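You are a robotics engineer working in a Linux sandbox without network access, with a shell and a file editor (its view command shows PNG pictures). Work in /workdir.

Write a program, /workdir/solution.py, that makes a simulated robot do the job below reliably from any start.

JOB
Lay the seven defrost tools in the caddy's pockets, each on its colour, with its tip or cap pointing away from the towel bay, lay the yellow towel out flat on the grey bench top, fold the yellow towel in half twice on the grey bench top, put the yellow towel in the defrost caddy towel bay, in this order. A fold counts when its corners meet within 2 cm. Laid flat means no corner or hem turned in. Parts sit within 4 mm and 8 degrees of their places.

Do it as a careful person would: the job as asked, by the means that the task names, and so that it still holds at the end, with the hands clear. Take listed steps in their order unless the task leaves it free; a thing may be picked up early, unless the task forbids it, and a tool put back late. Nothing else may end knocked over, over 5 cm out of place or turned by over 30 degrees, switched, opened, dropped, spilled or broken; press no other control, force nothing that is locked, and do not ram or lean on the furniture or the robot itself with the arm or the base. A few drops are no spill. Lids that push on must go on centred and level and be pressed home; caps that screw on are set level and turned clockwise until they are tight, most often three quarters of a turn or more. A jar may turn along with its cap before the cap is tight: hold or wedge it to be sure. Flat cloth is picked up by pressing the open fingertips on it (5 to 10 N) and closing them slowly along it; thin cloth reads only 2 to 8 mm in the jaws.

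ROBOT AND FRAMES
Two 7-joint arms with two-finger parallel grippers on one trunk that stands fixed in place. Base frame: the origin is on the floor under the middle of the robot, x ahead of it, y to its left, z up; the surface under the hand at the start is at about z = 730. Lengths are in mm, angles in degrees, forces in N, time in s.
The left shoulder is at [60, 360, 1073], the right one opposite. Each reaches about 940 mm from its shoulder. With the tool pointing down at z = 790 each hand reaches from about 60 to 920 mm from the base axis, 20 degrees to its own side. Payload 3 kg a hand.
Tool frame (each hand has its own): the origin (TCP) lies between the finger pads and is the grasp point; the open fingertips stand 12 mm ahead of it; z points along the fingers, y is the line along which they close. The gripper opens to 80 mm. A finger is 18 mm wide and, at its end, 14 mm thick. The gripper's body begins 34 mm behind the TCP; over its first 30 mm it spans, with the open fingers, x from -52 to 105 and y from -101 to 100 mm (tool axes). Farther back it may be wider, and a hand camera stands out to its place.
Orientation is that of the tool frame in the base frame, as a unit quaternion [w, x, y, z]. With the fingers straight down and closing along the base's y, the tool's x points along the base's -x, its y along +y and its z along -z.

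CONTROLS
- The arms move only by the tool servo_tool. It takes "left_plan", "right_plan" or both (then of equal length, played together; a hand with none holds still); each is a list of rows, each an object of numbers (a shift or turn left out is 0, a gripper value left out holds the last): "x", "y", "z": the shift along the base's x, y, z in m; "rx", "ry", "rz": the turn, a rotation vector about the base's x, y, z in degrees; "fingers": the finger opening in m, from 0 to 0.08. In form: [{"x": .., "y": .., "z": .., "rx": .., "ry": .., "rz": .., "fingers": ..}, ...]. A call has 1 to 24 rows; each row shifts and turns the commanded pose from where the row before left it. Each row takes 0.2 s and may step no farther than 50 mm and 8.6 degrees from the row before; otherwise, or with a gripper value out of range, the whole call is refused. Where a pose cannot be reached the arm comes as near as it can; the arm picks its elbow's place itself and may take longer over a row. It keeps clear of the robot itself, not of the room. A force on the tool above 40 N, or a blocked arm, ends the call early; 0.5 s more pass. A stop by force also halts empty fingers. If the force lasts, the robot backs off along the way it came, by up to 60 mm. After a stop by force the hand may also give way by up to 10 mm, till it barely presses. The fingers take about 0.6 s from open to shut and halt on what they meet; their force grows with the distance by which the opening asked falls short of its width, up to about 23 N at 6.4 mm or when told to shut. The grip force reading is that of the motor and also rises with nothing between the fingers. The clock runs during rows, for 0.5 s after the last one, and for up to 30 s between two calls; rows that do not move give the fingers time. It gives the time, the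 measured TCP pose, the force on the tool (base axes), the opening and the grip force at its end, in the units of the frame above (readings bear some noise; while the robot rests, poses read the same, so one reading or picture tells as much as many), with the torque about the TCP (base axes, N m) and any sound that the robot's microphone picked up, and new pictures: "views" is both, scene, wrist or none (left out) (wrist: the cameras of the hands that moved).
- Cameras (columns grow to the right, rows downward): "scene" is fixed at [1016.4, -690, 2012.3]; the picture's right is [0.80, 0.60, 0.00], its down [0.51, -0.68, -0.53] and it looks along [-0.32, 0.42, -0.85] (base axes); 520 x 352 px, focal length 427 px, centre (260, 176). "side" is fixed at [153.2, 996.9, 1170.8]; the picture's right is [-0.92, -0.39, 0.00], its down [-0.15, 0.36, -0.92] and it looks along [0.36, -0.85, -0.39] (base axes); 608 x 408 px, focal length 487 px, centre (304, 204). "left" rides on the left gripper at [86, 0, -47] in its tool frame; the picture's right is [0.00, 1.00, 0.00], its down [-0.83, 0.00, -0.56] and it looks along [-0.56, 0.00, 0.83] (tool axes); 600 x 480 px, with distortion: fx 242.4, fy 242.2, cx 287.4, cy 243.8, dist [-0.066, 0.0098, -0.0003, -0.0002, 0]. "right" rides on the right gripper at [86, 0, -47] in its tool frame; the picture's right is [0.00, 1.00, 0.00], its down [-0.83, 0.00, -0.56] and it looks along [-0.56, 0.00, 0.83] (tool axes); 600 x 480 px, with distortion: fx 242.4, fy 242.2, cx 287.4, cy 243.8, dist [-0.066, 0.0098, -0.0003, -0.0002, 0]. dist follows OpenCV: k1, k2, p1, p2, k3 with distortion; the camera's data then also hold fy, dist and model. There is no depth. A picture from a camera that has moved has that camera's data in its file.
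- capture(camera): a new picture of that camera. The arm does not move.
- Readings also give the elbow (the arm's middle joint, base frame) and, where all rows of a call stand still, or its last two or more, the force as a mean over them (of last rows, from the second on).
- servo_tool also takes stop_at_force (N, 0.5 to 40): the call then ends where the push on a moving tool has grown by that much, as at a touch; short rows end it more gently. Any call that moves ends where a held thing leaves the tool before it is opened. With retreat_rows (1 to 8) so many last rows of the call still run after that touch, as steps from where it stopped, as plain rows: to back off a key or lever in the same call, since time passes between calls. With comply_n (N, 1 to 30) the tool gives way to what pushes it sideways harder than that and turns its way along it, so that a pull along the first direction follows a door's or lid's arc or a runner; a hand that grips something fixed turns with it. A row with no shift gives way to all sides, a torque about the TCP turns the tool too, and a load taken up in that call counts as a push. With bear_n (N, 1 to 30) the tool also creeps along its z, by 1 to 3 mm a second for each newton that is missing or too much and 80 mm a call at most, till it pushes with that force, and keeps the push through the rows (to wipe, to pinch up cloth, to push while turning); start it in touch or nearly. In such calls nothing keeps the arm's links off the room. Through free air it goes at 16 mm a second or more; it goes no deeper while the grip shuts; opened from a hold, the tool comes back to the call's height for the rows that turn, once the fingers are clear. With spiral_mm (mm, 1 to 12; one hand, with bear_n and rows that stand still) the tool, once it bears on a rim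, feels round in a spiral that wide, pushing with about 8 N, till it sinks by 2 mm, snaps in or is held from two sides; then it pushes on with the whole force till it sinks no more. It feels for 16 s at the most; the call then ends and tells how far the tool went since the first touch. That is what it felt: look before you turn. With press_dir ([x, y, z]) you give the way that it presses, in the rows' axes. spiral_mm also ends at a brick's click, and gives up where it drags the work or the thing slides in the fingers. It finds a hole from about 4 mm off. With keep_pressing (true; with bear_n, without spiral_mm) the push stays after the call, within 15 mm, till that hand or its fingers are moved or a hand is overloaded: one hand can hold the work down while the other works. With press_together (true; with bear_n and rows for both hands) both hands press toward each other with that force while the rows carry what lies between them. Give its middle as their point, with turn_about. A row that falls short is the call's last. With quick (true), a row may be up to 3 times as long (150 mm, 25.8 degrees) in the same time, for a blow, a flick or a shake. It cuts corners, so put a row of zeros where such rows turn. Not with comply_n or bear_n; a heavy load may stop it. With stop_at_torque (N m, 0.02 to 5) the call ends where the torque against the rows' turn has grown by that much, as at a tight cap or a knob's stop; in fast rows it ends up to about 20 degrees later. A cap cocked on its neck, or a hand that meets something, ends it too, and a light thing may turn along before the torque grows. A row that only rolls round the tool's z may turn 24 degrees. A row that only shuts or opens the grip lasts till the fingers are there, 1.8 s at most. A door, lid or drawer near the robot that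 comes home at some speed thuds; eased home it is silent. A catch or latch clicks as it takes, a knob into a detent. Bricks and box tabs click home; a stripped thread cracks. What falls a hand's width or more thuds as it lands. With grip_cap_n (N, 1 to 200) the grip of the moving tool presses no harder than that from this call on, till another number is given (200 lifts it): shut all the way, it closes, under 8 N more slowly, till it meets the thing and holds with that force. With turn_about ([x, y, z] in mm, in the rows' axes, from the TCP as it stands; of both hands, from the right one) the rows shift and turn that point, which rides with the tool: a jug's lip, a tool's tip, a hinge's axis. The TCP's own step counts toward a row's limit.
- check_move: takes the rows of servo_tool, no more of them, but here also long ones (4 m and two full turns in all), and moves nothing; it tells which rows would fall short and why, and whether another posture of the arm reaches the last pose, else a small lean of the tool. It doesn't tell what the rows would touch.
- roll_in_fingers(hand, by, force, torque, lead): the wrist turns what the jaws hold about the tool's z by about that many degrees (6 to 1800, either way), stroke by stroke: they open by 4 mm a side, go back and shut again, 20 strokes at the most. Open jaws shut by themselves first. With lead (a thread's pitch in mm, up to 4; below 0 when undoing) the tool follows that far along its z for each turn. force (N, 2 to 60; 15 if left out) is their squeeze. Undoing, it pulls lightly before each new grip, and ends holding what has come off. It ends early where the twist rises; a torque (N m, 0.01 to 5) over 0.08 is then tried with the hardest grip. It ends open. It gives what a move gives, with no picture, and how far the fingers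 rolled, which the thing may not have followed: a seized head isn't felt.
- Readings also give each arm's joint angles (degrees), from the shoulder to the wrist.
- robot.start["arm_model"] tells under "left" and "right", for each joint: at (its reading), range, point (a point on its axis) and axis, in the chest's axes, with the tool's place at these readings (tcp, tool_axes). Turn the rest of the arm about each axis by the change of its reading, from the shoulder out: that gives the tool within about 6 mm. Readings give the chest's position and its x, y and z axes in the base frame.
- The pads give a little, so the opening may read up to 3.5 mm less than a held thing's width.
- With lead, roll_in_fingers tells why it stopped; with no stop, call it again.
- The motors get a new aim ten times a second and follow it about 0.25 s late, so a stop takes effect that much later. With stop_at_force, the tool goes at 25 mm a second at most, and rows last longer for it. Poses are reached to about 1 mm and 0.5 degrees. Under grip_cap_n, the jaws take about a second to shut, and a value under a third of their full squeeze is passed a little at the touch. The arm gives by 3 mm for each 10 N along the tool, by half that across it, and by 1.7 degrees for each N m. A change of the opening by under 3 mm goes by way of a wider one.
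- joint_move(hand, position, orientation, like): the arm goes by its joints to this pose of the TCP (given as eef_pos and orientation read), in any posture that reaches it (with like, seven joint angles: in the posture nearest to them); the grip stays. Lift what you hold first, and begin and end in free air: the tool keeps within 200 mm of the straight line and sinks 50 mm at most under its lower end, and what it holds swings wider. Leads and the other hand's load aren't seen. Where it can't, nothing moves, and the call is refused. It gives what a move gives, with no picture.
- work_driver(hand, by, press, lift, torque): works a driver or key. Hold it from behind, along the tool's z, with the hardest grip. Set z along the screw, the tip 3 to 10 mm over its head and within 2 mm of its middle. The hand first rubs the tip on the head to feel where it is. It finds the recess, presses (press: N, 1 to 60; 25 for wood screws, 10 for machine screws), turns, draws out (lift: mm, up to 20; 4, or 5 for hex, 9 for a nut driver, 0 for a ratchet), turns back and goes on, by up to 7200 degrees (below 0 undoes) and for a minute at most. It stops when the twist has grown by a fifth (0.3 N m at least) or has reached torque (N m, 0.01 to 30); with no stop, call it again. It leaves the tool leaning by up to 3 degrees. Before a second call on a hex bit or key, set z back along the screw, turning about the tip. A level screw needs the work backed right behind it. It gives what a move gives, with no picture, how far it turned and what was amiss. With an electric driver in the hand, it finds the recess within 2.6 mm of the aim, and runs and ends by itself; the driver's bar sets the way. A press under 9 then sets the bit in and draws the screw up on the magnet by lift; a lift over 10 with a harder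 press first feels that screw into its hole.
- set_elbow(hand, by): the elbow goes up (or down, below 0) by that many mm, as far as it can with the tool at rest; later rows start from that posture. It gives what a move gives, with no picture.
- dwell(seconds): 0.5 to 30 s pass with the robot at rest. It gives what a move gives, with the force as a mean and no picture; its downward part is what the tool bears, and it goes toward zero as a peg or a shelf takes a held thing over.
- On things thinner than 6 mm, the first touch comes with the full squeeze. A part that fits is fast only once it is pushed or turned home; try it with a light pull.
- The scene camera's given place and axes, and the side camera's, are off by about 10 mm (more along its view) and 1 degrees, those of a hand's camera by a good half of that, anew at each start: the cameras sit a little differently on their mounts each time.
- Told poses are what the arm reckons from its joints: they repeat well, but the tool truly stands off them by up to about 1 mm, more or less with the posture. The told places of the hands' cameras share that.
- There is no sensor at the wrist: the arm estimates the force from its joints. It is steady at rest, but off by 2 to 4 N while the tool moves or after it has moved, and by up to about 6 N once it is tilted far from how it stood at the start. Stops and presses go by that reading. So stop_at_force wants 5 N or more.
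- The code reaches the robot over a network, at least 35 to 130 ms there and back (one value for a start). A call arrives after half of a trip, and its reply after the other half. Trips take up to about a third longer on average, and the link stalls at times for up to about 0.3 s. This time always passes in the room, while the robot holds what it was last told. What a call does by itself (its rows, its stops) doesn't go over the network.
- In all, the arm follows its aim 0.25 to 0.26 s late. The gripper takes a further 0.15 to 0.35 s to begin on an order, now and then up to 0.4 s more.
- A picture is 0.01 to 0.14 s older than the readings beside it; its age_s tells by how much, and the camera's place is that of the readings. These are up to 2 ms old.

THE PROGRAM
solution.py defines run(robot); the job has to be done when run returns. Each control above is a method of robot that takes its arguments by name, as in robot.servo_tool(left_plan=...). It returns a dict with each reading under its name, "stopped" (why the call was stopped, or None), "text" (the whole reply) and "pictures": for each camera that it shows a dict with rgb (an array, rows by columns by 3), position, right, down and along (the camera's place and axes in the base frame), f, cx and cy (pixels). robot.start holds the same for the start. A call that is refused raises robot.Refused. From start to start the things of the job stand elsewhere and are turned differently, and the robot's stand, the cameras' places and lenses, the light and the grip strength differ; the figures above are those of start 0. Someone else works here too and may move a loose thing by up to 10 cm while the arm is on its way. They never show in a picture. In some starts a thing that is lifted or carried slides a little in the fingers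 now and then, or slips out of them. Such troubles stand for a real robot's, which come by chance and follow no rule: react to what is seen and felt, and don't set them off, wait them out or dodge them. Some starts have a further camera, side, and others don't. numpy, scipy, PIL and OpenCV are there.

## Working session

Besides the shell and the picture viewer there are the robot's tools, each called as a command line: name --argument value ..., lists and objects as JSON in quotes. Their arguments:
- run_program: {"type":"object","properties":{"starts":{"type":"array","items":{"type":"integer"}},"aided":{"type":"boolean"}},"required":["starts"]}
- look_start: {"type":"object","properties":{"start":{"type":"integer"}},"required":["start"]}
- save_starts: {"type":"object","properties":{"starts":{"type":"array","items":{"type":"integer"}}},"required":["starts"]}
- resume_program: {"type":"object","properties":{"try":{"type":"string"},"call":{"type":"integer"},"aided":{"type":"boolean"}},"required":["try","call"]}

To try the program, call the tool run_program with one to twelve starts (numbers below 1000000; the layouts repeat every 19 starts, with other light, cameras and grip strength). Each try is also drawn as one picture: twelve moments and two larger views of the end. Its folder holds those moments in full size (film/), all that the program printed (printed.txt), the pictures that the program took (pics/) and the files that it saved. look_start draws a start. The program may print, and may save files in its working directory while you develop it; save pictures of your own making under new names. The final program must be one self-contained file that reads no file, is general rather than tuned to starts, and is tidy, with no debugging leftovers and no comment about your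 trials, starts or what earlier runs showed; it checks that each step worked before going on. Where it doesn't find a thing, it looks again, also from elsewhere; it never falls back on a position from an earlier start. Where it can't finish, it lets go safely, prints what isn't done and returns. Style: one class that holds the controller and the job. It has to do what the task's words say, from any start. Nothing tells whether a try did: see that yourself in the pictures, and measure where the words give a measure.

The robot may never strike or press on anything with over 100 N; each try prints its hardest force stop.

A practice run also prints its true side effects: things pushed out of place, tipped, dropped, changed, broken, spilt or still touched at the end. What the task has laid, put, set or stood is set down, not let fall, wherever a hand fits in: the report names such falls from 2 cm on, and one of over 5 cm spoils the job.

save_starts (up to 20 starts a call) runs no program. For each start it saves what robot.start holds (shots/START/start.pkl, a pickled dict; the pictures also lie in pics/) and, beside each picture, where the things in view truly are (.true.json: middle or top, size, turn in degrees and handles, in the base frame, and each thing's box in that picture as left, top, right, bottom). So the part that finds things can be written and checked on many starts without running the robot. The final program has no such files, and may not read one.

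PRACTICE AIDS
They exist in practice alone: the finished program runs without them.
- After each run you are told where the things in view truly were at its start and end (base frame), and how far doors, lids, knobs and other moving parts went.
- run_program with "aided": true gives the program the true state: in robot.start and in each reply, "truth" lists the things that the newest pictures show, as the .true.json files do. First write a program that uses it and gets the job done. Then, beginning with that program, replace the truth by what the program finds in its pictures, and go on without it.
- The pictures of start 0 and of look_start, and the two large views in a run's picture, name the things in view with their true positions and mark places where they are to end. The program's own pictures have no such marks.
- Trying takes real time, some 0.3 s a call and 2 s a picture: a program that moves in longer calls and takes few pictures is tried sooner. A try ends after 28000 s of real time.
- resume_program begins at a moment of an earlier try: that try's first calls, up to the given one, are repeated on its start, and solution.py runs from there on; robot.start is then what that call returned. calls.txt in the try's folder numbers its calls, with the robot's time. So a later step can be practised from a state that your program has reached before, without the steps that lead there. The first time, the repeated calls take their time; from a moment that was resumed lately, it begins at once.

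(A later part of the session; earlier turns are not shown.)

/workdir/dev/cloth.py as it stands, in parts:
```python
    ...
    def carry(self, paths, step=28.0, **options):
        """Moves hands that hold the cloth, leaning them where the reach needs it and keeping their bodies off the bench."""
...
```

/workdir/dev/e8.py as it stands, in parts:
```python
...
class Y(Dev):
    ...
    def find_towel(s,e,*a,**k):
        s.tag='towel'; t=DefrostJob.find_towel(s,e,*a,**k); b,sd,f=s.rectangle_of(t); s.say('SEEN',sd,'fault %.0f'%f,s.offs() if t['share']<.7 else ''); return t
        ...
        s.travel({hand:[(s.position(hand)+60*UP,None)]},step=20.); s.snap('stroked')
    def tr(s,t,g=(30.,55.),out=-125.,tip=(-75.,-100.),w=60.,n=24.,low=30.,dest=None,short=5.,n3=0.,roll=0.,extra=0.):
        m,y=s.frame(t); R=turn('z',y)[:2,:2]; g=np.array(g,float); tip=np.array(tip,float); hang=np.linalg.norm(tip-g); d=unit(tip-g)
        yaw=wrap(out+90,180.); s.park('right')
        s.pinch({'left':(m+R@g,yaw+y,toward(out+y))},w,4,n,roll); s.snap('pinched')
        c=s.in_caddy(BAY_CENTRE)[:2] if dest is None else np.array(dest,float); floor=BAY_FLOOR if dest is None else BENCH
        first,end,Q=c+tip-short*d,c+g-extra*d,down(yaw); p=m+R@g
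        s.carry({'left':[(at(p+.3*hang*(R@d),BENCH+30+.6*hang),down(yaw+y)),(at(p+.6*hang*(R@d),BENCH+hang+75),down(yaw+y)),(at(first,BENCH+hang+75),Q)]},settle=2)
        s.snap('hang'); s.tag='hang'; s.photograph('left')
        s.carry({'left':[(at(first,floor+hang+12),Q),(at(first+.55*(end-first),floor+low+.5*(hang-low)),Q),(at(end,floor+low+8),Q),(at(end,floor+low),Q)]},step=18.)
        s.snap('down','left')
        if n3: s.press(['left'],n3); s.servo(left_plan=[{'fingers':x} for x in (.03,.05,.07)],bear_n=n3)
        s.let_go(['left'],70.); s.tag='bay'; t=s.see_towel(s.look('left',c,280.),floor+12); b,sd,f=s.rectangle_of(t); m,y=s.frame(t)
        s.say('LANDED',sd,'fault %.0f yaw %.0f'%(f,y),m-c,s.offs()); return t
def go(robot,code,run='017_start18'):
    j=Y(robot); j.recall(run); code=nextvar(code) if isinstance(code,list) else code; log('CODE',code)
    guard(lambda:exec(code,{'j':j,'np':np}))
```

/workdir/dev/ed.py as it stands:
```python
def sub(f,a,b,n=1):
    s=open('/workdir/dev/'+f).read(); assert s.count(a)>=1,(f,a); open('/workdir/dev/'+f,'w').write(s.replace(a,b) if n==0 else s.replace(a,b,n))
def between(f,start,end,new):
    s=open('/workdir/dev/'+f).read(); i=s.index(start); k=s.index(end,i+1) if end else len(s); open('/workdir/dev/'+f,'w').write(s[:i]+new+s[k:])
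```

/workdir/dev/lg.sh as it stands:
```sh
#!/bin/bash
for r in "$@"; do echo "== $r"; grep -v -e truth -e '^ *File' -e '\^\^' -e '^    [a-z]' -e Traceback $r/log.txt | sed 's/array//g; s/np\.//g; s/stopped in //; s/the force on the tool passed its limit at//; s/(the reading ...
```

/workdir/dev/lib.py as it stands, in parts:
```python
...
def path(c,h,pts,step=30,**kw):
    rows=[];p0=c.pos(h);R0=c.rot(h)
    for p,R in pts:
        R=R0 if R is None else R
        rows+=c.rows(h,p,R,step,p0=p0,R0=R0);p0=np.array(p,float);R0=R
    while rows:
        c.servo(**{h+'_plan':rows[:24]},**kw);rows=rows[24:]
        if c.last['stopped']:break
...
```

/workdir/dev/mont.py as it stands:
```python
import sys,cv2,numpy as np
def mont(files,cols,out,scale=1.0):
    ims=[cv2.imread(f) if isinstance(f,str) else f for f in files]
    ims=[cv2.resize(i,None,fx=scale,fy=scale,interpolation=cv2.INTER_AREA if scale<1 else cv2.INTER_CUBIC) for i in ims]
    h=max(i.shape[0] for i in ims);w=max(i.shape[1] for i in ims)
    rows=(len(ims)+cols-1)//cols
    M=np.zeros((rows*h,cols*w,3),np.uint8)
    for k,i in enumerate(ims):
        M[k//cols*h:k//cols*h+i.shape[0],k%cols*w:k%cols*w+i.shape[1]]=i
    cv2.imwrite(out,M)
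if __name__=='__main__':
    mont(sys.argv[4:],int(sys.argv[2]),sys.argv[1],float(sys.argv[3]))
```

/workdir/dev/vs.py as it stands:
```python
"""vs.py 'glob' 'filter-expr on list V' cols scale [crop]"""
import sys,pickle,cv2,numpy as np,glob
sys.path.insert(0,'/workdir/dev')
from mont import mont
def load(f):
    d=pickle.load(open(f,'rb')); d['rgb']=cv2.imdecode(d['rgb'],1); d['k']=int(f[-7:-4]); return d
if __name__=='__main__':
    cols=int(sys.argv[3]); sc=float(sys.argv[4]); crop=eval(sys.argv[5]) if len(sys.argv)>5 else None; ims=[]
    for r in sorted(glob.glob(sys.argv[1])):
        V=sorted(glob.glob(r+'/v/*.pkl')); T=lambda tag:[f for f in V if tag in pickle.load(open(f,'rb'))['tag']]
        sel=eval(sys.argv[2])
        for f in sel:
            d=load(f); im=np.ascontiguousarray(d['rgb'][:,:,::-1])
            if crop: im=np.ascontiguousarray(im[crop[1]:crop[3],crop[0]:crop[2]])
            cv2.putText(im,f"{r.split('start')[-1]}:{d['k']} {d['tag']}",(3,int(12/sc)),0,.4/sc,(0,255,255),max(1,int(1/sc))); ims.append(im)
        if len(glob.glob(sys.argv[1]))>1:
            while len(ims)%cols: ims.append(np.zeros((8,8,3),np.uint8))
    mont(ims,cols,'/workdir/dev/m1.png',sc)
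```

View /workdir/dev/m1.png

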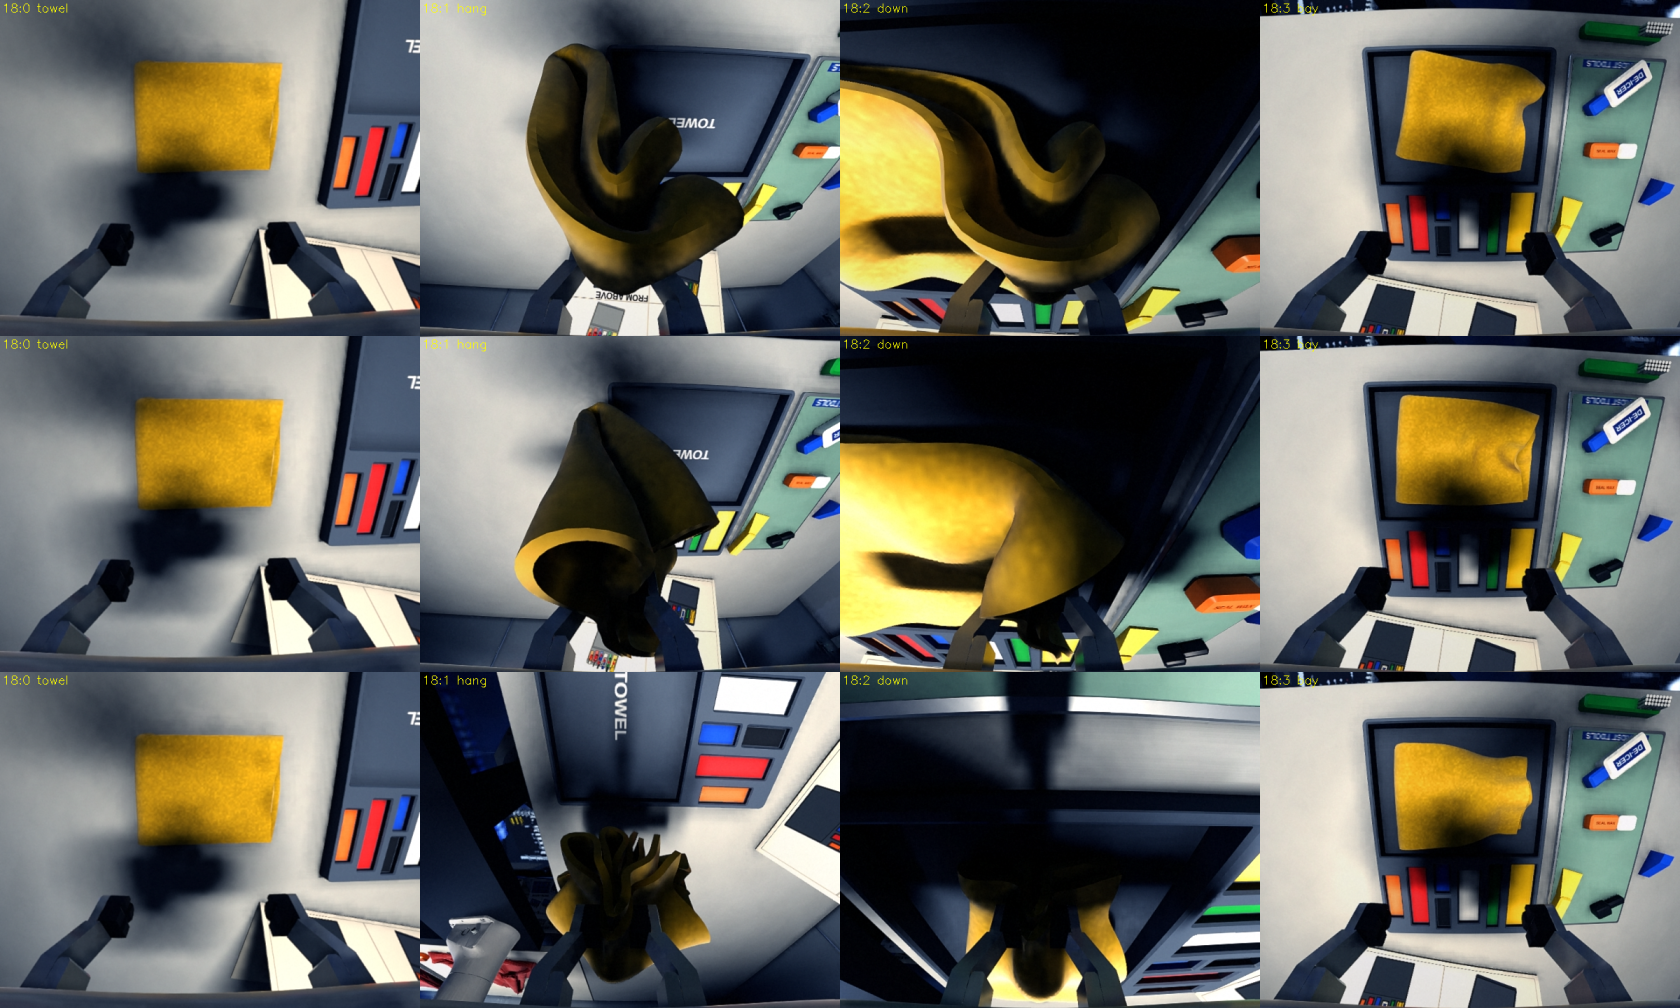

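```bash
cd /workdir/dev; python3 - <<'E'
from ed import *
sub('e8.py',"extra=0.):","extra=0.,marks=None):")
sub('e8.py',"        s.carry({'left':[(at(first,floor+hang+12),Q),(at(first+.55","        if marks: s.carry({'left':[(at(first,floor+hang+12),Q)]+[(at(end+a*d,floor+z),Q) for a,z in marks]},step=18.)\n        else: s.carry({'left':[(at(first,floor+hang+12),Q),(at(first+.55")
E
rm -f counter; cat > /workdir/solution.py <<'E'
import sys
sys.path.insert(0,'/workdir/dev')
from e8 import *
T='t=j.find_towel((570,-120),260.,4); '
def run(robot):
    go(robot,[T+'j.tr(t,g=(-35,-55),out=55,tip=(75,100),short=10)',
              T+'j.tr(t,g=(0,-80),out=90,tip=(0,100),short=5,roll=8.,n=20.)',
              T+'j.tr(t,g=(15,80),out=-90,tip=(0,-100),short=-10,roll=8.,n=20.,marks=[(60,125),(5,85),(-4,55),(0,30)])'])
E
```

```text
(no output)
```

resume_program --try "032_start18" --call 137 --aided true

```text
start 18: the program ran to its end; ended at 338 s after 21 calls; force stops 0; side effects: none; picture: runs/036_start18/film.png
truly, at the start (base frame, mm): frost scraper middle [649.0, 404.0, 748.0], turned 73.0 degrees; seal brush middle [331.0, 458.0, 745.0], turned -2.0 degrees; de-icer spray middle [413.0, 455.0, 749.0], turned -141.0 degrees; drain bung middle [659.0, 499.0, 749.0], turned 27.0 degrees; door wedge middle [583.0, 582.0, 742.0], turned -105.0 degrees; probe thermometer middle [412.0, 618.0, 740.0], turned -76.0 degrees; seal wax stick middle [503.0, 465.0, 748.0], turned 0.0 degrees; yellow towel middle [718.0, -285.0, 758.0], its own corners [[677.0, -190.0, 736.0], [720.0, -312.0, 733.0], [732.0, -424.0, 733.0], [674.0, -233.0, 758.0]], 20% lying open; grey bench top top [725.0, -225.0, 730.0], turned -90.0 degrees; defrost caddy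 towel bay top [463.0, 220.0, 734.0], turned -90.0 degrees; defrost caddy middle [535.0, 220.0, 742.0], turned -90.0 degrees; tool board middle [535.0, 465.0, 734.0], turned -90.0 degrees; leaflet middle [895.0, 169.0, 863.0], turned -103.0 degrees
truly, at the end (base frame, mm): frost scraper middle [649.0, 404.0, 748.0], turned 73.0 degrees; seal brush middle [331.0, 458.0, 745.0], turned -2.0 degrees; de-icer spray middle [413.0, 455.0, 749.0], turned -141.0 degrees; drain bung middle [659.0, 499.0, 749.0], turned 27.0 degrees; door wedge middle [583.0, 582.0, 742.0], turned -105.0 degrees; probe thermometer middle [412.0, 618.0, 740.0], turned -76.0 degrees; seal wax stick middle [503.0, 465.0, 748.0], turned 0.0 degrees; yellow towel middle [470.0, 208.0, 750.0], its own corners [[526.0, 300.0, 742.0], [552.0, 240.0, 759.0], [554.0, 279.0, 760.0], [525.0, 291.0, 752.0]], 27% lying open; grey bench top top [725.0, -225.0, 730.0], turned -90.0 degrees; defrost caddy towel bay top [463.0, 220.0, 734.0], turned -90.0 degrees; defrost caddy middle [535.0, 220.0, 742.0], turned -90.0 degrees; tool board middle [535.0, 465.0, 734.0], turned -90.0 degrees; leaflet middle [895.0, 169.0, 863.0], turned -103.0 degrees
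```

resume_program --try "032_start18" --call 137 --aided true

```text
start 18: the program ran to its end; ended at 337 s after 21 calls; force stops 0; side effects: none; picture: runs/037_start18/film.png
truly, at the start (base frame, mm): frost scraper middle [649.0, 404.0, 748.0], turned 73.0 degrees; seal brush middle [331.0, 458.0, 745.0], turned -2.0 degrees; de-icer spray middle [413.0, 455.0, 749.0], turned -141.0 degrees; drain bung middle [659.0, 499.0, 749.0], turned 27.0 degrees; door wedge middle [583.0, 582.0, 742.0], turned -105.0 degrees; probe thermometer middle [412.0, 618.0, 740.0], turned -76.0 degrees; seal wax stick middle [503.0, 465.0, 748.0], turned 0.0 degrees; yellow towel middle [718.0, -285.0, 758.0], its own corners [[677.0, -190.0, 736.0], [720.0, -312.0, 733.0], [732.0, -424.0, 733.0], [674.0, -233.0, 758.0]], 20% lying open; grey bench top top [725.0, -225.0, 730.0], turned -90.0 degrees; defrost caddy towel bay top [463.0, 220.0, 734.0], turned -90.0 degrees; defrost caddy middle [535.0, 220.0, 742.0], turned -90.0 degrees; tool board middle [535.0, 465.0, 734.0], turned -90.0 degrees; leaflet middle [895.0, 169.0, 863.0], turned -103.0 degrees
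truly, at the end (base frame, mm): frost scraper middle [649.0, 404.0, 748.0], turned 73.0 degrees; seal brush middle [331.0, 458.0, 745.0], turned -2.0 degrees; de-icer spray middle [413.0, 455.0, 749.0], turned -141.0 degrees; drain bung middle [659.0, 499.0, 749.0], turned 27.0 degrees; door wedge middle [583.0, 582.0, 742.0], turned -105.0 degrees; probe thermometer middle [412.0, 618.0, 740.0], turned -76.0 degrees; seal wax stick middle [503.0, 465.0, 748.0], turned 0.0 degrees; yellow towel middle [466.0, 210.0, 748.0], its own corners [[538.0, 301.0, 748.0], [534.0, 300.0, 743.0], [537.0, 297.0, 737.0], [548.0, 289.0, 758.0]], 25% lying open; grey bench top top [725.0, -225.0, 730.0], turned -90.0 degrees; defrost caddy towel bay top [463.0, 220.0, 734.0], turned -90.0 degrees; defrost caddy middle [535.0, 220.0, 742.0], turned -90.0 degrees; tool board middle [535.0, 465.0, 734.0], turned -90.0 degrees; leaflet middle [895.0, 169.0, 863.0], turned -103.0 degrees
```

resume_program --try "032_start18" --call 137 --aided true

```text
start 18: the program ran to its end; ended at 335 s after 20 calls; force stops 0; side effects: none; picture: runs/038_start18/film.png
truly, at the start (base frame, mm): frost scraper middle [649.0, 404.0, 748.0], turned 73.0 degrees; seal brush middle [331.0, 458.0, 745.0], turned -2.0 degrees; de-icer spray middle [413.0, 455.0, 749.0], turned -141.0 degrees; drain bung middle [659.0, 499.0, 749.0], turned 27.0 degrees; door wedge middle [583.0, 582.0, 742.0], turned -105.0 degrees; probe thermometer middle [412.0, 618.0, 740.0], turned -76.0 degrees; seal wax stick middle [503.0, 465.0, 748.0], turned 0.0 degrees; yellow towel middle [718.0, -285.0, 758.0], its own corners [[677.0, -190.0, 736.0], [720.0, -312.0, 733.0],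 [732.0, -424.0, 733.0], [674.0, -233.0, 758.0]], 20% lying open; grey bench top top [725.0, -225.0, 730.0], turned -90.0 degrees; defrost caddy towel bay top [463.0, 220.0, 734.0], turned -90.0 degrees; defrost caddy middle [535.0, 220.0, 742.0], turned -90.0 degrees; tool board middle [535.0, 465.0, 734.0], turned -90.0 degrees; leaflet middle [895.0, 169.0, 863.0], turned -103.0 degrees
truly, at the end (base frame, mm): frost scraper middle [649.0, 404.0, 748.0], turned 73.0 degrees; seal brush middle [331.0, 458.0, 745.0], turned -2.0 degrees; de-icer spray middle [413.0, 455.0, 749.0], turned -141.0 degrees; drain bung middle [659.0, 499.0, 749.0], turned 27.0 degrees; door wedge middle [583.0, 582.0, 742.0], turned -105.0 degrees; probe thermometer middle [412.0, 618.0, 740.0], turned -76.0 degrees; seal wax stick middle [503.0, 465.0, 748.0], turned 0.0 degrees; yellow towel middle [461.0, 235.0, 751.0], its own corners [[534.0, 347.0, 755.0], [533.0, 327.0, 737.0], [547.0, 174.0, 737.0], [537.0, 336.0, 755.0]], 28% lying open; grey bench top top [725.0, -225.0, 730.0], turned -90.0 degrees; defrost caddy towel bay top [463.0, 220.0, 734.0], turned -90.0 degrees; defrost caddy middle [535.0, 220.0, 742.0], turned -90.0 degrees; tool board middle [535.0, 465.0, 734.0], turned -90.0 degrees; leaflet middle [895.0, 169.0, 863.0], turned -103.0 degrees
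```

```bash
cd /workdir; W=190 dev/lg.sh runs/03[6-8]*; python3 dev/vs.py 'runs/03[6-8]*' "V[1:4]" 3 0.7
```

```text
== runs/036_start18
CODE t=j.find_towel((570,-120),260.,4); j.tr(t,g=(-35,-55),out=55,tip=(75,100),short=10)
[1 c2 t0 r2] SEEN [207. 153.] fault 9 ('gap 9', [641, -21, 733], [[3, 3, 6], [3, 8, 11], [2, 3, 21]])
[1 c10 t320 r46] pinch [] [('left', ([ 541. , -165.5, 757.1]), -35, 9.8, 35.0)]
[1 c11 t0 r48] SNAP pinched ('gap 9', [640, -47, 733], [[4, 3, 6], [3, 8, 11], [1, 2, 21]])
[1 c14 t0 r76] SNAP hang ('gap 58', [571, 292, 769], [[6, -15, 41], [1, 41, 48], [4, 43, 63]])
[3 c17 t0 r105] SNAP down ('gap 63', [553, 279, 761], [[-1, -38, -4], [-28, 19, -13], [-30, 8, -1]])
[4 c21 t0 r127] LANDED [210.4 175.3] fault 38 yaw -7 [ 8.1 -12.5] ('gap 65', [554, 279, 760], [[-2, -39, -1], [-28, 21, -18], [-29, 12, -8]])
== runs/037_start18
CODE t=j.find_towel((570,-120),260.,4); j.tr(t,g=(0,-80),out=90,tip=(0,100),short=5,roll=8.,n=20.)
[1 c2 t0 r6] SEEN [207. 153.] fault 9 ('gap 9', [641, -21, 733], [[3, 3, 6], [3, 8, 11], [2, 3, 21]])
[1 c10 t320 r54] pinch [] [('left', ([ 575.7, -187.9, 753.5]), 0, 9.5, 35.7)]
[1 c11 t0 r56] SNAP pinched ('gap 7', [641, -36, 733], [[4, 3, 6], [2, 7, 11], [1, 1, 21]])
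[1 c14 t0 r96] SNAP hang ('gap 30', [528, 323, 796], [[-5, 7, 4], [0, 10, 12], [12, 27, 33]])
[3 c17 t0 r126] SNAP down ('gap 18', [537, 297, 738], [[-3, 2, 5], [1, 3, 11], [9, -11, 21]])
[4 c21 t0 r144] LANDED [207.5 157.1] fault 19 yaw -4 [ 4.1 -14.5] ('gap 18', [537, 297, 737], [[-3, 3, 6], [1, 4, 11], [11, -8, 21]])
== runs/038_start18
CODE t=j.find_towel((570,-120),260.,4); j.tr(t,g=(15,80),out=-90,tip=(0,-100),short=-10,roll=8.,n=20.,marks=[(60,125),(5,85),(-4,55),(0,30)])
[1 c2 t0 r3] SEEN [207. 153.] fault 9 ('gap 9', [641, -21, 733], [[3, 3, 6], [3, 8, 11], [2, 3, 21]])
[1 c10 t319 r47] pinch [] [('left', ([590.4, -30.9, 755.7]), 0, 7.5, 26.1)]
[1 c11 t0 r49] SNAP pinched ('gap 17', [632, -8, 734], [[3, -1, 17], [2, -1, 33], [3, -17, 47]])
[1 c13 t0 r84] SNAP hang ('gap 36', [518, 78, 803], [[-2, 36, 176], [-4, 36, 196], [-11, 12, 203]])
[3 c16 t0 r118] SNAP down ('gap 149', [546, 172, 737], [[-16, 146, 22], [-21, 148, 43], [-18, 125, 54]])
[4 c20 t0 r140] LANDED [249.4 174.8] fault 38 yaw -6 [ 0.1 18.3] ('gap 173', [547, 174, 737], [[-14, 153, 0], [-13, 173, 18], [-10, 162, 18]])
```

View /workdir/dev/m1.png

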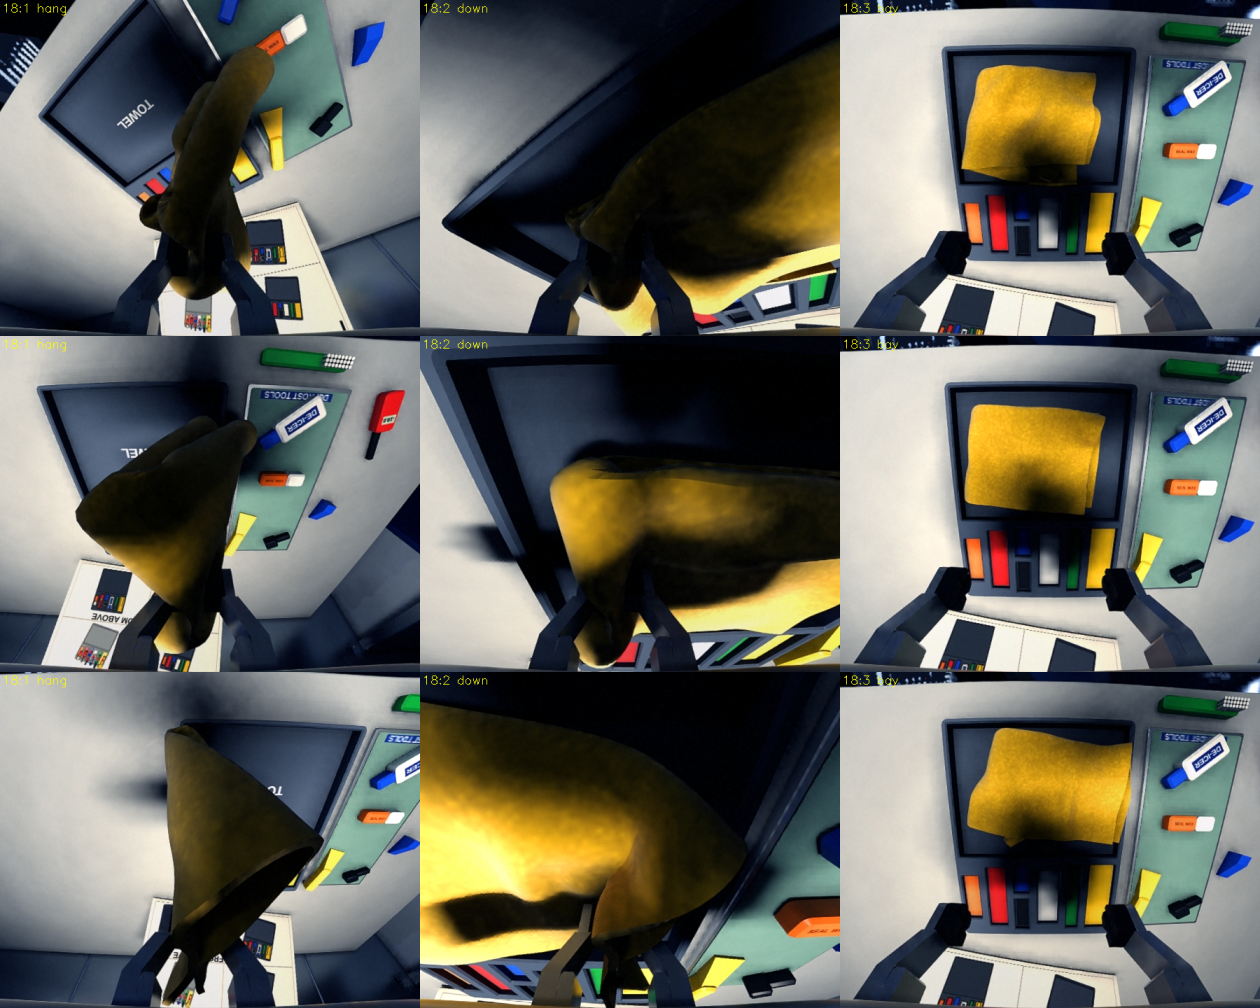

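```bash
cd /workdir/dev; rm -f counter; cat > /workdir/solution.py <<'E'
import sys
sys.path.insert(0,'/workdir/dev')
from e8 import *
T='t=j.find_towel((570,-120),260.,4); '
def run(robot):
    go(robot,[T+'j.tr(t,g=(0,-91),out=90,tip=(0,100),short=5,roll=10.,n=14.,w=44.,extra=-12)',
              T+'j.tr(t,g=(18,-84),out=90,tip=(18,100),short=5,roll=8.,n=22.,w=60.,extra=-12)',
              T+'j.tr(t,g=(0,-98),out=90,tip=(0,100),short=5,roll=6.,n=22.,w=72.,extra=-12)'])
E
```

```text
(no output)
```

resume_program --try "032_start18" --call 137 --aided true

```text
start 18: the program ran to its end; ended at 338 s after 22 calls; force stops 0; side effects: none; picture: runs/039_start18/film.png
truly, at the start (base frame, mm): frost scraper middle [649.0, 404.0, 748.0], turned 73.0 degrees; seal brush middle [331.0, 458.0, 745.0], turned -2.0 degrees; de-icer spray middle [413.0, 455.0, 749.0], turned -141.0 degrees; drain bung middle [659.0, 499.0, 749.0], turned 27.0 degrees; door wedge middle [583.0, 582.0, 742.0], turned -105.0 degrees; probe thermometer middle [412.0, 618.0, 740.0], turned -76.0 degrees; seal wax stick middle [503.0, 465.0, 748.0], turned 0.0 degrees; yellow towel middle [718.0, -285.0, 758.0], its own corners [[677.0, -190.0, 736.0], [720.0, -312.0, 733.0], [732.0, -424.0, 733.0], [674.0, -233.0, 758.0]], 20% lying open; grey bench top top [725.0, -225.0, 730.0], turned -90.0 degrees; defrost caddy towel bay top [463.0, 220.0, 734.0], turned -90.0 degrees; defrost caddy middle [535.0, 220.0, 742.0], turned -90.0 degrees; tool board middle [535.0, 465.0, 734.0], turned -90.0 degrees; leaflet middle [895.0, 169.0, 863.0], turned -103.0 degrees
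truly, at the end (base frame, mm): frost scraper middle [649.0, 404.0, 748.0], turned 73.0 degrees; seal brush middle [331.0, 458.0, 745.0], turned -2.0 degrees; de-icer spray middle [413.0, 455.0, 749.0], turned -141.0 degrees; drain bung middle [659.0, 499.0, 749.0], turned 27.0 degrees; door wedge middle [583.0, 582.0, 742.0], turned -105.0 degrees; probe thermometer middle [412.0, 618.0, 740.0], turned -76.0 degrees; seal wax stick middle [503.0, 465.0, 748.0], turned 0.0 degrees; yellow towel middle [460.0, 224.0, 748.0], its own corners [[519.0, 325.0, 748.0], [528.0, 316.0, 744.0], [537.0, 312.0, 738.0], [530.0, 317.0, 758.0]], 26% lying open; grey bench top top [725.0, -225.0, 730.0], turned -90.0 degrees; defrost caddy towel bay top [463.0, 220.0, 734.0], turned -90.0 degrees; defrost caddy middle [535.0, 220.0, 742.0], turned -90.0 degrees; tool board middle [535.0, 465.0, 734.0], turned -90.0 degrees; leaflet middle [895.0, 169.0, 863.0], turned -103.0 degrees
```

resume_program --try "032_start18" --call 137 --aided true

```text
start 18: the program ran to its end; ended at 336 s after 21 calls; force stops 0; side effects: none; picture: runs/040_start18/film.png
truly, at the start (base frame, mm): frost scraper middle [649.0, 404.0, 748.0], turned 73.0 degrees; seal brush middle [331.0, 458.0, 745.0], turned -2.0 degrees; de-icer spray middle [413.0, 455.0, 749.0], turned -141.0 degrees; drain bung middle [659.0, 499.0, 749.0], turned 27.0 degrees; door wedge middle [583.0, 582.0, 742.0], turned -105.0 degrees; probe thermometer middle [412.0, 618.0, 740.0], turned -76.0 degrees; seal wax stick middle [503.0, 465.0, 748.0], turned 0.0 degrees; yellow towel middle [718.0, -285.0, 758.0], its own corners [[677.0, -190.0, 736.0], [720.0, -312.0, 733.0],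 [732.0, -424.0, 733.0], [674.0, -233.0, 758.0]], 20% lying open; grey bench top top [725.0, -225.0, 730.0], turned -90.0 degrees; defrost caddy towel bay top [463.0, 220.0, 734.0], turned -90.0 degrees; defrost caddy middle [535.0, 220.0, 742.0], turned -90.0 degrees; tool board middle [535.0, 465.0, 734.0], turned -90.0 degrees; leaflet middle [895.0, 169.0, 863.0], turned -103.0 degrees
truly, at the end (base frame, mm): frost scraper middle [649.0, 404.0, 748.0], turned 73.0 degrees; seal brush middle [331.0, 458.0, 745.0], turned -2.0 degrees; de-icer spray middle [413.0, 455.0, 749.0], turned -141.0 degrees; drain bung middle [659.0, 499.0, 749.0], turned 27.0 degrees; door wedge middle [583.0, 582.0, 742.0], turned -105.0 degrees; probe thermometer middle [412.0, 618.0, 740.0], turned -76.0 degrees; seal wax stick middle [503.0, 465.0, 748.0], turned 0.0 degrees; yellow towel middle [467.0, 218.0, 749.0], its own corners [[543.0, 309.0, 748.0], [540.0, 307.0, 743.0], [540.0, 305.0, 737.0], [545.0, 299.0, 758.0]], 25% lying open; grey bench top top [725.0, -225.0, 730.0], turned -90.0 degrees; defrost caddy towel bay top [463.0, 220.0, 734.0], turned -90.0 degrees; defrost caddy middle [535.0, 220.0, 742.0], turned -90.0 degrees; tool board middle [535.0, 465.0, 734.0], turned -90.0 degrees; leaflet middle [895.0, 169.0, 863.0], turned -103.0 degrees
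```

resume_program --try "032_start18" --call 137 --aided true

```text
start 18: the program ran to its end; ended at 336 s after 21 calls; force stops 0; side effects: none; picture: runs/041_start18/film.png
truly, at the start (base frame, mm): frost scraper middle [649.0, 404.0, 748.0], turned 73.0 degrees; seal brush middle [331.0, 458.0, 745.0], turned -2.0 degrees; de-icer spray middle [413.0, 455.0, 749.0], turned -141.0 degrees; drain bung middle [659.0, 499.0, 749.0], turned 27.0 degrees; door wedge middle [583.0, 582.0, 742.0], turned -105.0 degrees; probe thermometer middle [412.0, 618.0, 740.0], turned -76.0 degrees; seal wax stick middle [503.0, 465.0, 748.0], turned 0.0 degrees; yellow towel middle [718.0, -285.0, 758.0], its own corners [[677.0, -190.0, 736.0], [720.0, -312.0, 733.0], [732.0, -424.0, 733.0], [674.0, -233.0, 758.0]], 20% lying open; grey bench top top [725.0, -225.0, 730.0], turned -90.0 degrees; defrost caddy towel bay top [463.0, 220.0, 734.0], turned -90.0 degrees; defrost caddy middle [535.0, 220.0, 742.0], turned -90.0 degrees; tool board middle [535.0, 465.0, 734.0], turned -90.0 degrees; leaflet middle [895.0, 169.0, 863.0], turned -103.0 degrees
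truly, at the end (base frame, mm): frost scraper middle [649.0, 404.0, 748.0], turned 73.0 degrees; seal brush middle [331.0, 458.0, 745.0], turned -2.0 degrees; de-icer spray middle [413.0, 455.0, 749.0], turned -141.0 degrees; drain bung middle [659.0, 499.0, 749.0], turned 27.0 degrees; door wedge middle [583.0, 582.0, 742.0], turned -105.0 degrees; probe thermometer middle [412.0, 618.0, 740.0], turned -76.0 degrees; seal wax stick middle [503.0, 465.0, 748.0], turned 0.0 degrees; yellow towel middle [459.0, 206.0, 747.0], its own corners [[512.0, 311.0, 749.0], [522.0, 307.0, 747.0], [532.0, 303.0, 740.0], [510.0, 299.0, 758.0]], 27% lying open; grey bench top top [725.0, -225.0, 730.0], turned -90.0 degrees; defrost caddy towel bay top [462.0, 216.0, 734.0], turned -89.0 degrees; defrost caddy middle [534.0, 216.0, 742.0], turned -89.0 degrees; tool board middle [535.0, 465.0, 734.0], turned -90.0 degrees; leaflet middle [895.0, 169.0, 863.0], turned -103.0 degrees
```

```bash
cd /workdir; W=190 dev/lg.sh runs/039* runs/04[01]*; python3 dev/vs.py 'runs/0[34][901]_start18' "V[1:4]" 3 0.7
```

```text
== runs/039_start18
CODE t=j.find_towel((570,-120),260.,4); j.tr(t,g=(0,-91),out=90,tip=(0,100),short=5,roll=10.,n=14.,w=44.,extra=-12)
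[1 c2 t0 r3] SEEN [207. 153.] fault 9 ('gap 9', [641, -21, 733], [[3, 3, 6], [3, 8, 11], [2, 3, 21]])
[1 c11 t322 r53] pinch [] [('left', ([ 574.9, -198.8, 756.5]), 0, 9.0, 32.6)]
[1 c12 t0 r54] SNAP pinched ('gap 8', [641, -31, 733], [[3, 3, 6], [1, 8, 11], [0, 1, 21]])
[1 c15 t0 r91] SNAP hang ('gap 27', [533, 321, 801], [[-4, 5, 0], [-9, 10, -1], [3, 27, 20]])
[3 c18 t0 r113] SNAP down ('gap 21', [537, 312, 739], [[-10, 3, 6], [-18, 11, 10], [-9, 0, 20]])
[4 c22 t0 r126] LANDED [211.7 160.8] fault 16 yaw 1 [-6.8 2.8] ('gap 22', [537, 312, 738], [[-9, 4, 6], [-18, 13, 10], [-7, 5, 20]])
== runs/040_start18
CODE t=j.find_towel((570,-120),260.,4); j.tr(t,g=(18,-84),out=90,tip=(18,100),short=5,roll=8.,n=22.,w=60.,extra=-12)
[1 c2 t0 r3] SEEN [207. 153.] fault 9 ('gap 9', [641, -21, 733], [[3, 3, 6], [3, 8, 11], [2, 3, 21]])
[1 c10 t320 r52] pinch [] [('left', ([ 594. , -192.9, 753.5]), 0, 15.8, 31.2)]
[1 c11 t0 r54] SNAP pinched ('gap 7', [645, -41, 733], [[3, 3, 6], [2, 7, 11], [1, 1, 21]])
[1 c14 t0 r87] SNAP hang ('gap 28', [540, 317, 792], [[2, 6, 15], [6, 10, 22], [10, 26, 41]])
[3 c17 t0 r114] SNAP down ('gap 11', [540, 305, 737], [[0, 2, 6], [2, 3, 11], [4, -8, 22]])
[4 c21 t0 r131] LANDED [210.6 158.7] fault 13 yaw -3 [2.1 0.1] ('gap 10', [540, 305, 737], [[0, 2, 6], [3, 4, 11], [5, -6, 21]])
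== runs/041_start18
CODE t=j.find_towel((570,-120),260.,4); j.tr(t,g=(0,-98),out=90,tip=(0,100),short=5,roll=6.,n=22.,w=72.,extra=-12)
[1 c2 t0 r3] SEEN [207. 153.] fault 9 ('gap 9', [641, -21, 733], [[3, 3, 6], [3, 8, 11], [2, 3, 21]])
[1 c10 t320 r55] pinch [] [('left', ([ 576.8, -207.4, 754.4]), 0, 9.5, 35.8)]
[1 c11 t0 r57] SNAP pinched ('gap 7', [640, -46, 733], [[3, 2, 6], [1, 7, 11], [0, 0, 22]])
[1 c14 t0 r94] SNAP hang ('gap 29', [522, 341, 803], [[-7, 7, 0], [-13, 10, -1], [-20, 21, 20]])
[3 c17 t0 r122] SNAP down ('gap 24', [533, 307, 739], [[-10, 3, 8], [-20, 7, 11], [-22, -9, 19]])
[4 c21 t0 r141] LANDED [208.5 160. ] fault 15 yaw 3 [ -6.5 -13.6] ('gap 22', [532, 303, 740], [[-10, 4, 7], [-20, 8, 9], [-22, -4, 18]])
```

View /workdir/dev/m1.png

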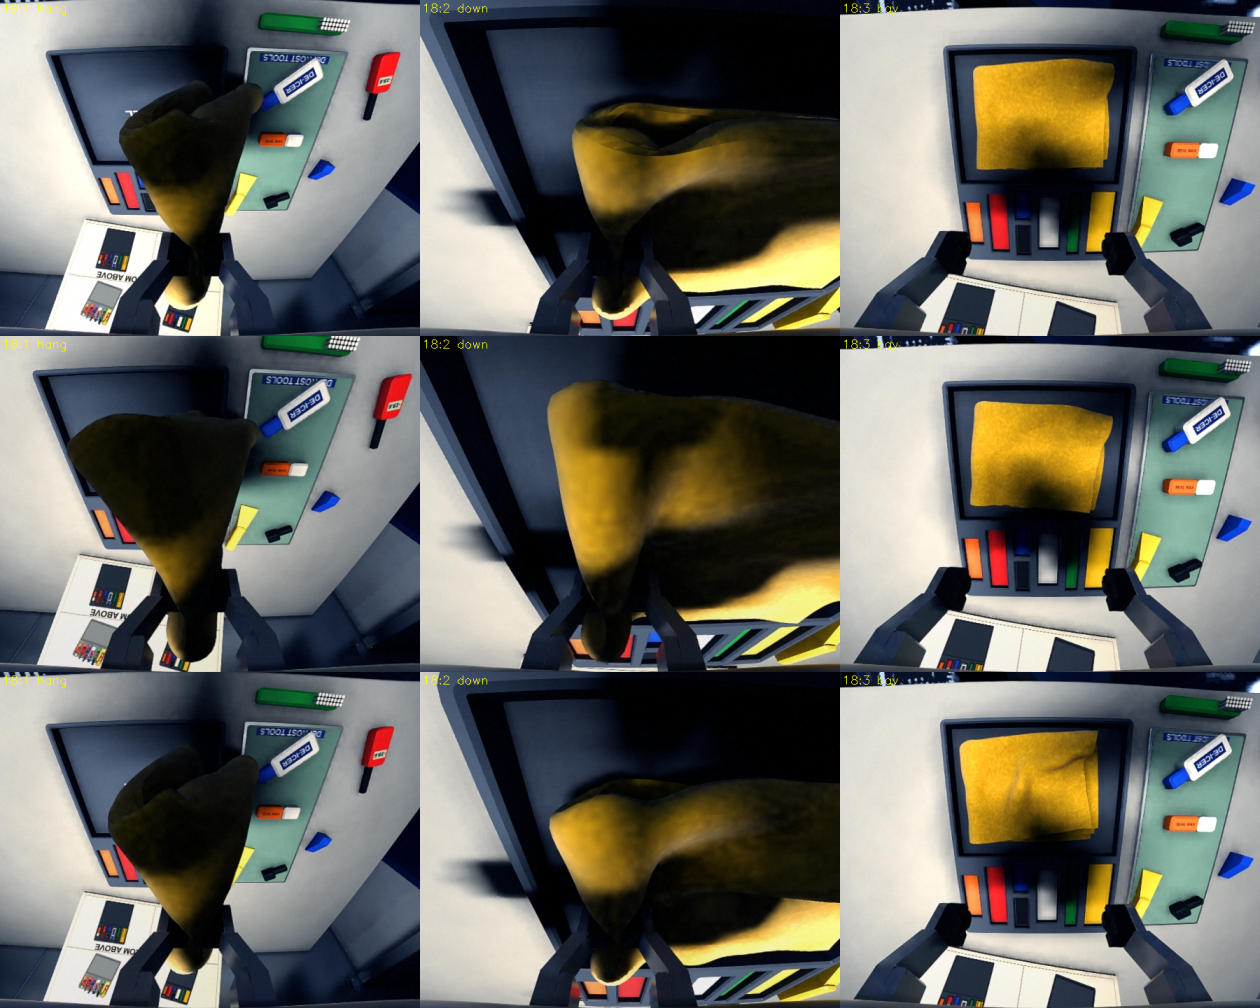

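```bash
cd /workdir; for s in 57 69; do grep -B4 -A3 "FAIL" runs/031_start$s/log.txt | grep -v truth | sed 's/array//g; s/np\.//g; s/  */ /g' | cut -c1-230; echo ======; done; grep -h -B3 -A12 "not lie within" runs/031_start69/log.txt runs/031_start71/log.txt | grep -v truth | sed 's/array//g; s/np\.//g; s/  */ /g' | cut -c1-160; for r in runs/031_*; do echo $r $(grep -oE "DRAW|SPREAD.*\(-?[0-9.]+, [0-9.]+, 2[48]0|TURN|FLAT|While[^(]*" $r/log.txt | sed 's/SPREAD.*240/diag/; s/SPREAD.*280/hem/; s/While.*/!/' | tr '\n' ' '); done
```

```text
[69 c334 t599 r2085] pinch [] [('left', ([ 519.9, -196.4, 755.6]), -90, 10.1, 37.1)]
[70 c340 t0 r2121] towel area 0.26 [208.6 166.9] fault 20 [([488, -283], 95, 'S'), ([635, -301], 92, 'S'), ([648, -126], 148, ''), ([631, -94], 122, ''), ([481, -110], 116, '')]
[70 c340 t0 r2121] FOLD2 [208.6 166.9] fault 20 yaw 2 gap 34 [[1, -1, 8], [8, 0, 14], [21, -27, 22]] 
 FAIL left want [ 529.1 -198.3 801. ] at [ 521.7 -149. 855.4] [15.9, 47.5, 38.9, 92.2, -35.1, 53.4, -14.4] [311.9, 234.9, 1238.9]
 ['left hand out of reach, approached as far as the arm can: row 2 (row 2: the arm would meet the other arm; short by 4.0 mm and 0.0 degrees)']
With the towel: the left hand did not get to its place.
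[72 c351 t0 r2152] towel area 0.27 [216.6 169.7] fault 23 [([484, -284], 89, 'S'), ([636, -299], 95, 'S'), ([632, -86], 122, ''), ([508, -79], 135, ''), ([480, -103], 127, '')]
--
[84 c492 t946 r3436] pinch [] [('left', ([ 520.8, -197.3, 756.1]), -88, 9.9, 42.2)]
[85 c498 t0 r3466] towel area 0.24 [204. 153.] fault 17 [([491, -285], 99, 'S'), ([637, -299], 90, 'S'), ([630, -94], 94, 'S'), ([484, -102], 90, 'S')]
[85 c498 t0 r3466] FOLD2 [204. 153.] fault 17 yaw 2 gap 38 [[-1, -6, 11], [4, -8, 16], [8, -37, 26]] 
 FAIL left want [ 531.2 -196.3 801. ] at [ 515.3 -102.5 903.2] [6.7, 37.7, 44.1, 102.9, -32.5, 52.8, -9.5] [292.0, 274.9, 1286.9]
 ['left hand out of reach, approached as far as the arm can: row 1 (row 1: the arm would meet the other arm; short by 34.0 mm and 3.0 degrees)']
With the towel: the left hand did not get to its place.
 straighten left [-9.9, 51.2, 70.3, 99.3, -51.8, 69.0, -0.2] [-37.8, -32.4, 24.4, 152.4, 15.2, 58.6, -25.0]
======
 straighten left [-23.7, -6.8, 62.8, 155.5, 13.4, 28.3, -62.8] [-48.0, -35.5, 33.8, 152.0, 22.0, 60.6, -30.5]
With the towel: the towel does not lie within the bay.
 straighten left [-52.4, 5.7, 80.2, 114.2, 3.6, 82.6, 27.3] [-48.0, -36.0, 34.3, 152.1, 22.3, 61.0, -30.1]
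[72 c467 t951 r3443] pinch [] [('left', ([413.2, 104.1, 764.3]), 0, 8.4, 40.1)]
 FAIL left want [ 390.5 -310.9 775. ] at [ 391. -176.5 1126.8] [-64.9, -28.5, 109.6, 92.4, 27.3, 78.6, 41.0] [55.8, 168.9, 1337.9]
 ['left hand out of reach, approached as far as the arm can: row 1 (row 1: the arm would meet the other arm; short by 25.0 mm and 0.0 degrees)']
 FAIL right want [ 420.3 6.8 1136.4] at [ 505.3 -164.9 1116.7] [-43.8, 84.2, 116.5, 102.7, -53.1, 121.7, 73.4] [334.7, -522.1, 1140.9]
 ['right hand out of reach, approached as far as the arm can: row 6 (row 6: the arm would meet the other arm; short by 10.0 mm and 0.0 degrees)']
With the towel: the right hand did not get to its place.
 straighten left [-66.4, -30.5, 103.0, 75.3, 29.3, 93.8, 42.3] [-34.8, -29.6, 22.0, 150.3, 10.2, 60.0, -21.3]
======
[70 c438 t0 r3261] FOLD2 [199.6 154. ] fault 9 yaw 2 gap 13 [[1, -1, 6], [9, 2, 15], [7, -11, 21]] 
[70 c446 t905 r3299] pinch [] [('left', ([ 534.6, -224.3, 756.6]), -89, 16.1, 36.1)]
 straighten left [-23.7, -6.8, 62.8, 155.5, 13.4, 28.3, -62.8] [-48.0, -35.5, 33.8, 152.0, 22.0, 60.6, -30.5]
With the towel: the towel does not lie within the bay.
 straighten left [-52.4, 5.7, 80.2, 114.2, 3.6, 82.6, 27.3] [-48.0, -36.0, 34.3, 152.1, 22.3, 61.0, -30.1]
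[72 c467 t951 r3443] pinch [] [('left', ([413.2, 104.1, 764.3]), 0, 8.4, 40.1)]
 FAIL left want [ 390.5 -310.9 775. ] at [ 391. -176.5 1126.8] [-64.9, -28.5, 109.6, 92.4, 27.3, 78.6, 41.0] [55.8, 168.9, 1337.9]
 ['left hand out of reach, approached as far as the arm can: row 1 (row 1: the arm would meet the other arm; short by 25.0 mm and 0.0 degrees)']
 FAIL right want [ 420.3 6.8 1136.4] at [ 505.3 -164.9 1116.7] [-43.8, 84.2, 116.5, 102.7, -53.1, 121.7, 73.4] [334.7, -522.1, 1140.9]
 ['right hand out of reach, approached as far as the arm can: row 6 (row 6: the arm would meet the other arm; short by 10.0 mm and 0.0 degrees)']
With the towel: the right hand did not get to its place.
 straighten left [-66.4, -30.5, 103.0, 75.3, 29.3, 93.8, 42.3] [-34.8, -29.6, 22.0, 150.3, 10.2, 60.0, -21.3]
 straighten right [-37.9, 72.0, 122.7, 88.0, -47.3, 129.2, 74.4] [-54.4, -38.6, 39.9, 151.8, 26.7, 62.4, -34.3]
 straighten left [-23.1, 13.3, 51.2, 123.4, -1.1, 65.8, 29.6] [-35.4, -31.8, 22.3, 152.5, 13.6, 58.1, -23.6]
 straighten right [-55.8, 22.8, 61.9, 97.0, -17.3, 92.6, 10.3] [-55.3, -39.3, 40.6, 151.9, 28.1, 62.7, -35.7]
[76 c487 t0 r3548] towel area 0.20 [173.1 171.1] fault 29 [([458, -245], 98, 'S'), ([430, -88], 86, 'S'), ([293, -99], 97, 'S')]
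--
[71 c336 t0 r1840] FOLD2 [208.1 163.6] fault 18 yaw 1 gap 23 [[5, -9, 8], [8, 13, 15], [18, -8, 24]] 
[71 c344 t611 r1913] pinch [] [('left', ([ 527.9, -166.7, 755.8]), -88, 12.5, 39.6)]
 straighten left [-37.9, -2.7, 65.6, 153.0, 4.9, 28.0, -66.6] [-54.2, -38.5, 39.5, 151.8, 26.8, 62.4, -34.6]
With the towel: the towel does not lie within the bay.
 straighten left [-93.7, -15.8, 106.9, 108.0, 19.1, 87.9, 7.1] [-54.4, -38.5, 39.9, 151.8, 27.0, 62.4, -34.3]
[73 c366 t654 r2094] pinch [] [('left', ([463.1, 139.8, 763.8]), 0, 11.5, 41.9)]
 straighten left [-84.4, -58.3, 125.2, 78.8, 48.7, 67.6, 35.7] [-45.7, -34.4, 31.8, 152.2, 20.3, 60.2, -29.3]
 straighten left [-34.9, 22.3, 58.1, 117.2, -11.8, 69.8, 30.1] [-47.8, -35.8, 33.7, 152.3, 22.0, 60.6, -30.9]
[76 c378 t0 r2185] towel area 0.16 [176.2 137. ] fault 32 [([500, -343], 81, 'S'), ([520, -284], 146, ''), ([528, -229], 107, ''), ([447, -194], 149, ''), ([371
[76 c378 t0 r2185] DRAW [ 500.3 -343.2]
[76 c385 t691 r2230] pinch [] [('right', ([ 476.3, -317.5, 759. ]), 313, 6.7, 22.9)]
[77 c393 t0 r2318] towel area 0.32 [383.3 183.6] fault 115 [([369, -217], 91, 'S'), ([565, -405], 60, ''), ([579, -295], 141, ''), ([490, -25], 61, '')]
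[77 c393 t0 r2318] DRAW [ 565.2 -405.6]
[77 c400 t728 r2371] pinch [] [('right', ([ 550.4, -373.7, 756.1]), 295, 6.7, 12.2)]
runs/031_start57 DRAW DRAW TURN FLAT DRAW DRAW DRAW TURN FLAT DRAW DRAW DRAW DRAW DRAW TURN FLAT
runs/031_start58 DRAW DRAW TURN FLAT
runs/031_start60 DRAW DRAW DRAW DRAW TURN DRAW TURN ! ! DRAW TURN FLAT
runs/031_start61 DRAW DRAW DRAW TURN DRAW TURN FLAT
runs/031_start62 DRAW DRAW DRAW TURN DRAW DRAW TURN TURN TURN FLAT
runs/031_start64 DRAW TURN FLAT
runs/031_start66 DRAW DRAW ! DRAW DRAW DRAW DRAW TURN FLAT
runs/031_start68 DRAW DRAW TURN ! FLAT DRAW TURN ! FLAT
runs/031_start69 DRAW DRAW ! DRAW DRAW ! DRAW ! DRAW DRAW DRAW TURN FLAT DRAW DRAW TURN FLAT
runs/031_start71 DRAW DRAW TURN FLAT DRAW DRAW DRAW TURN FLAT
runs/031_start72 DRAW DRAW TURN FLAT DRAW TURN ! FLAT
runs/031_start74 DRAW DRAW TURN FLAT
```

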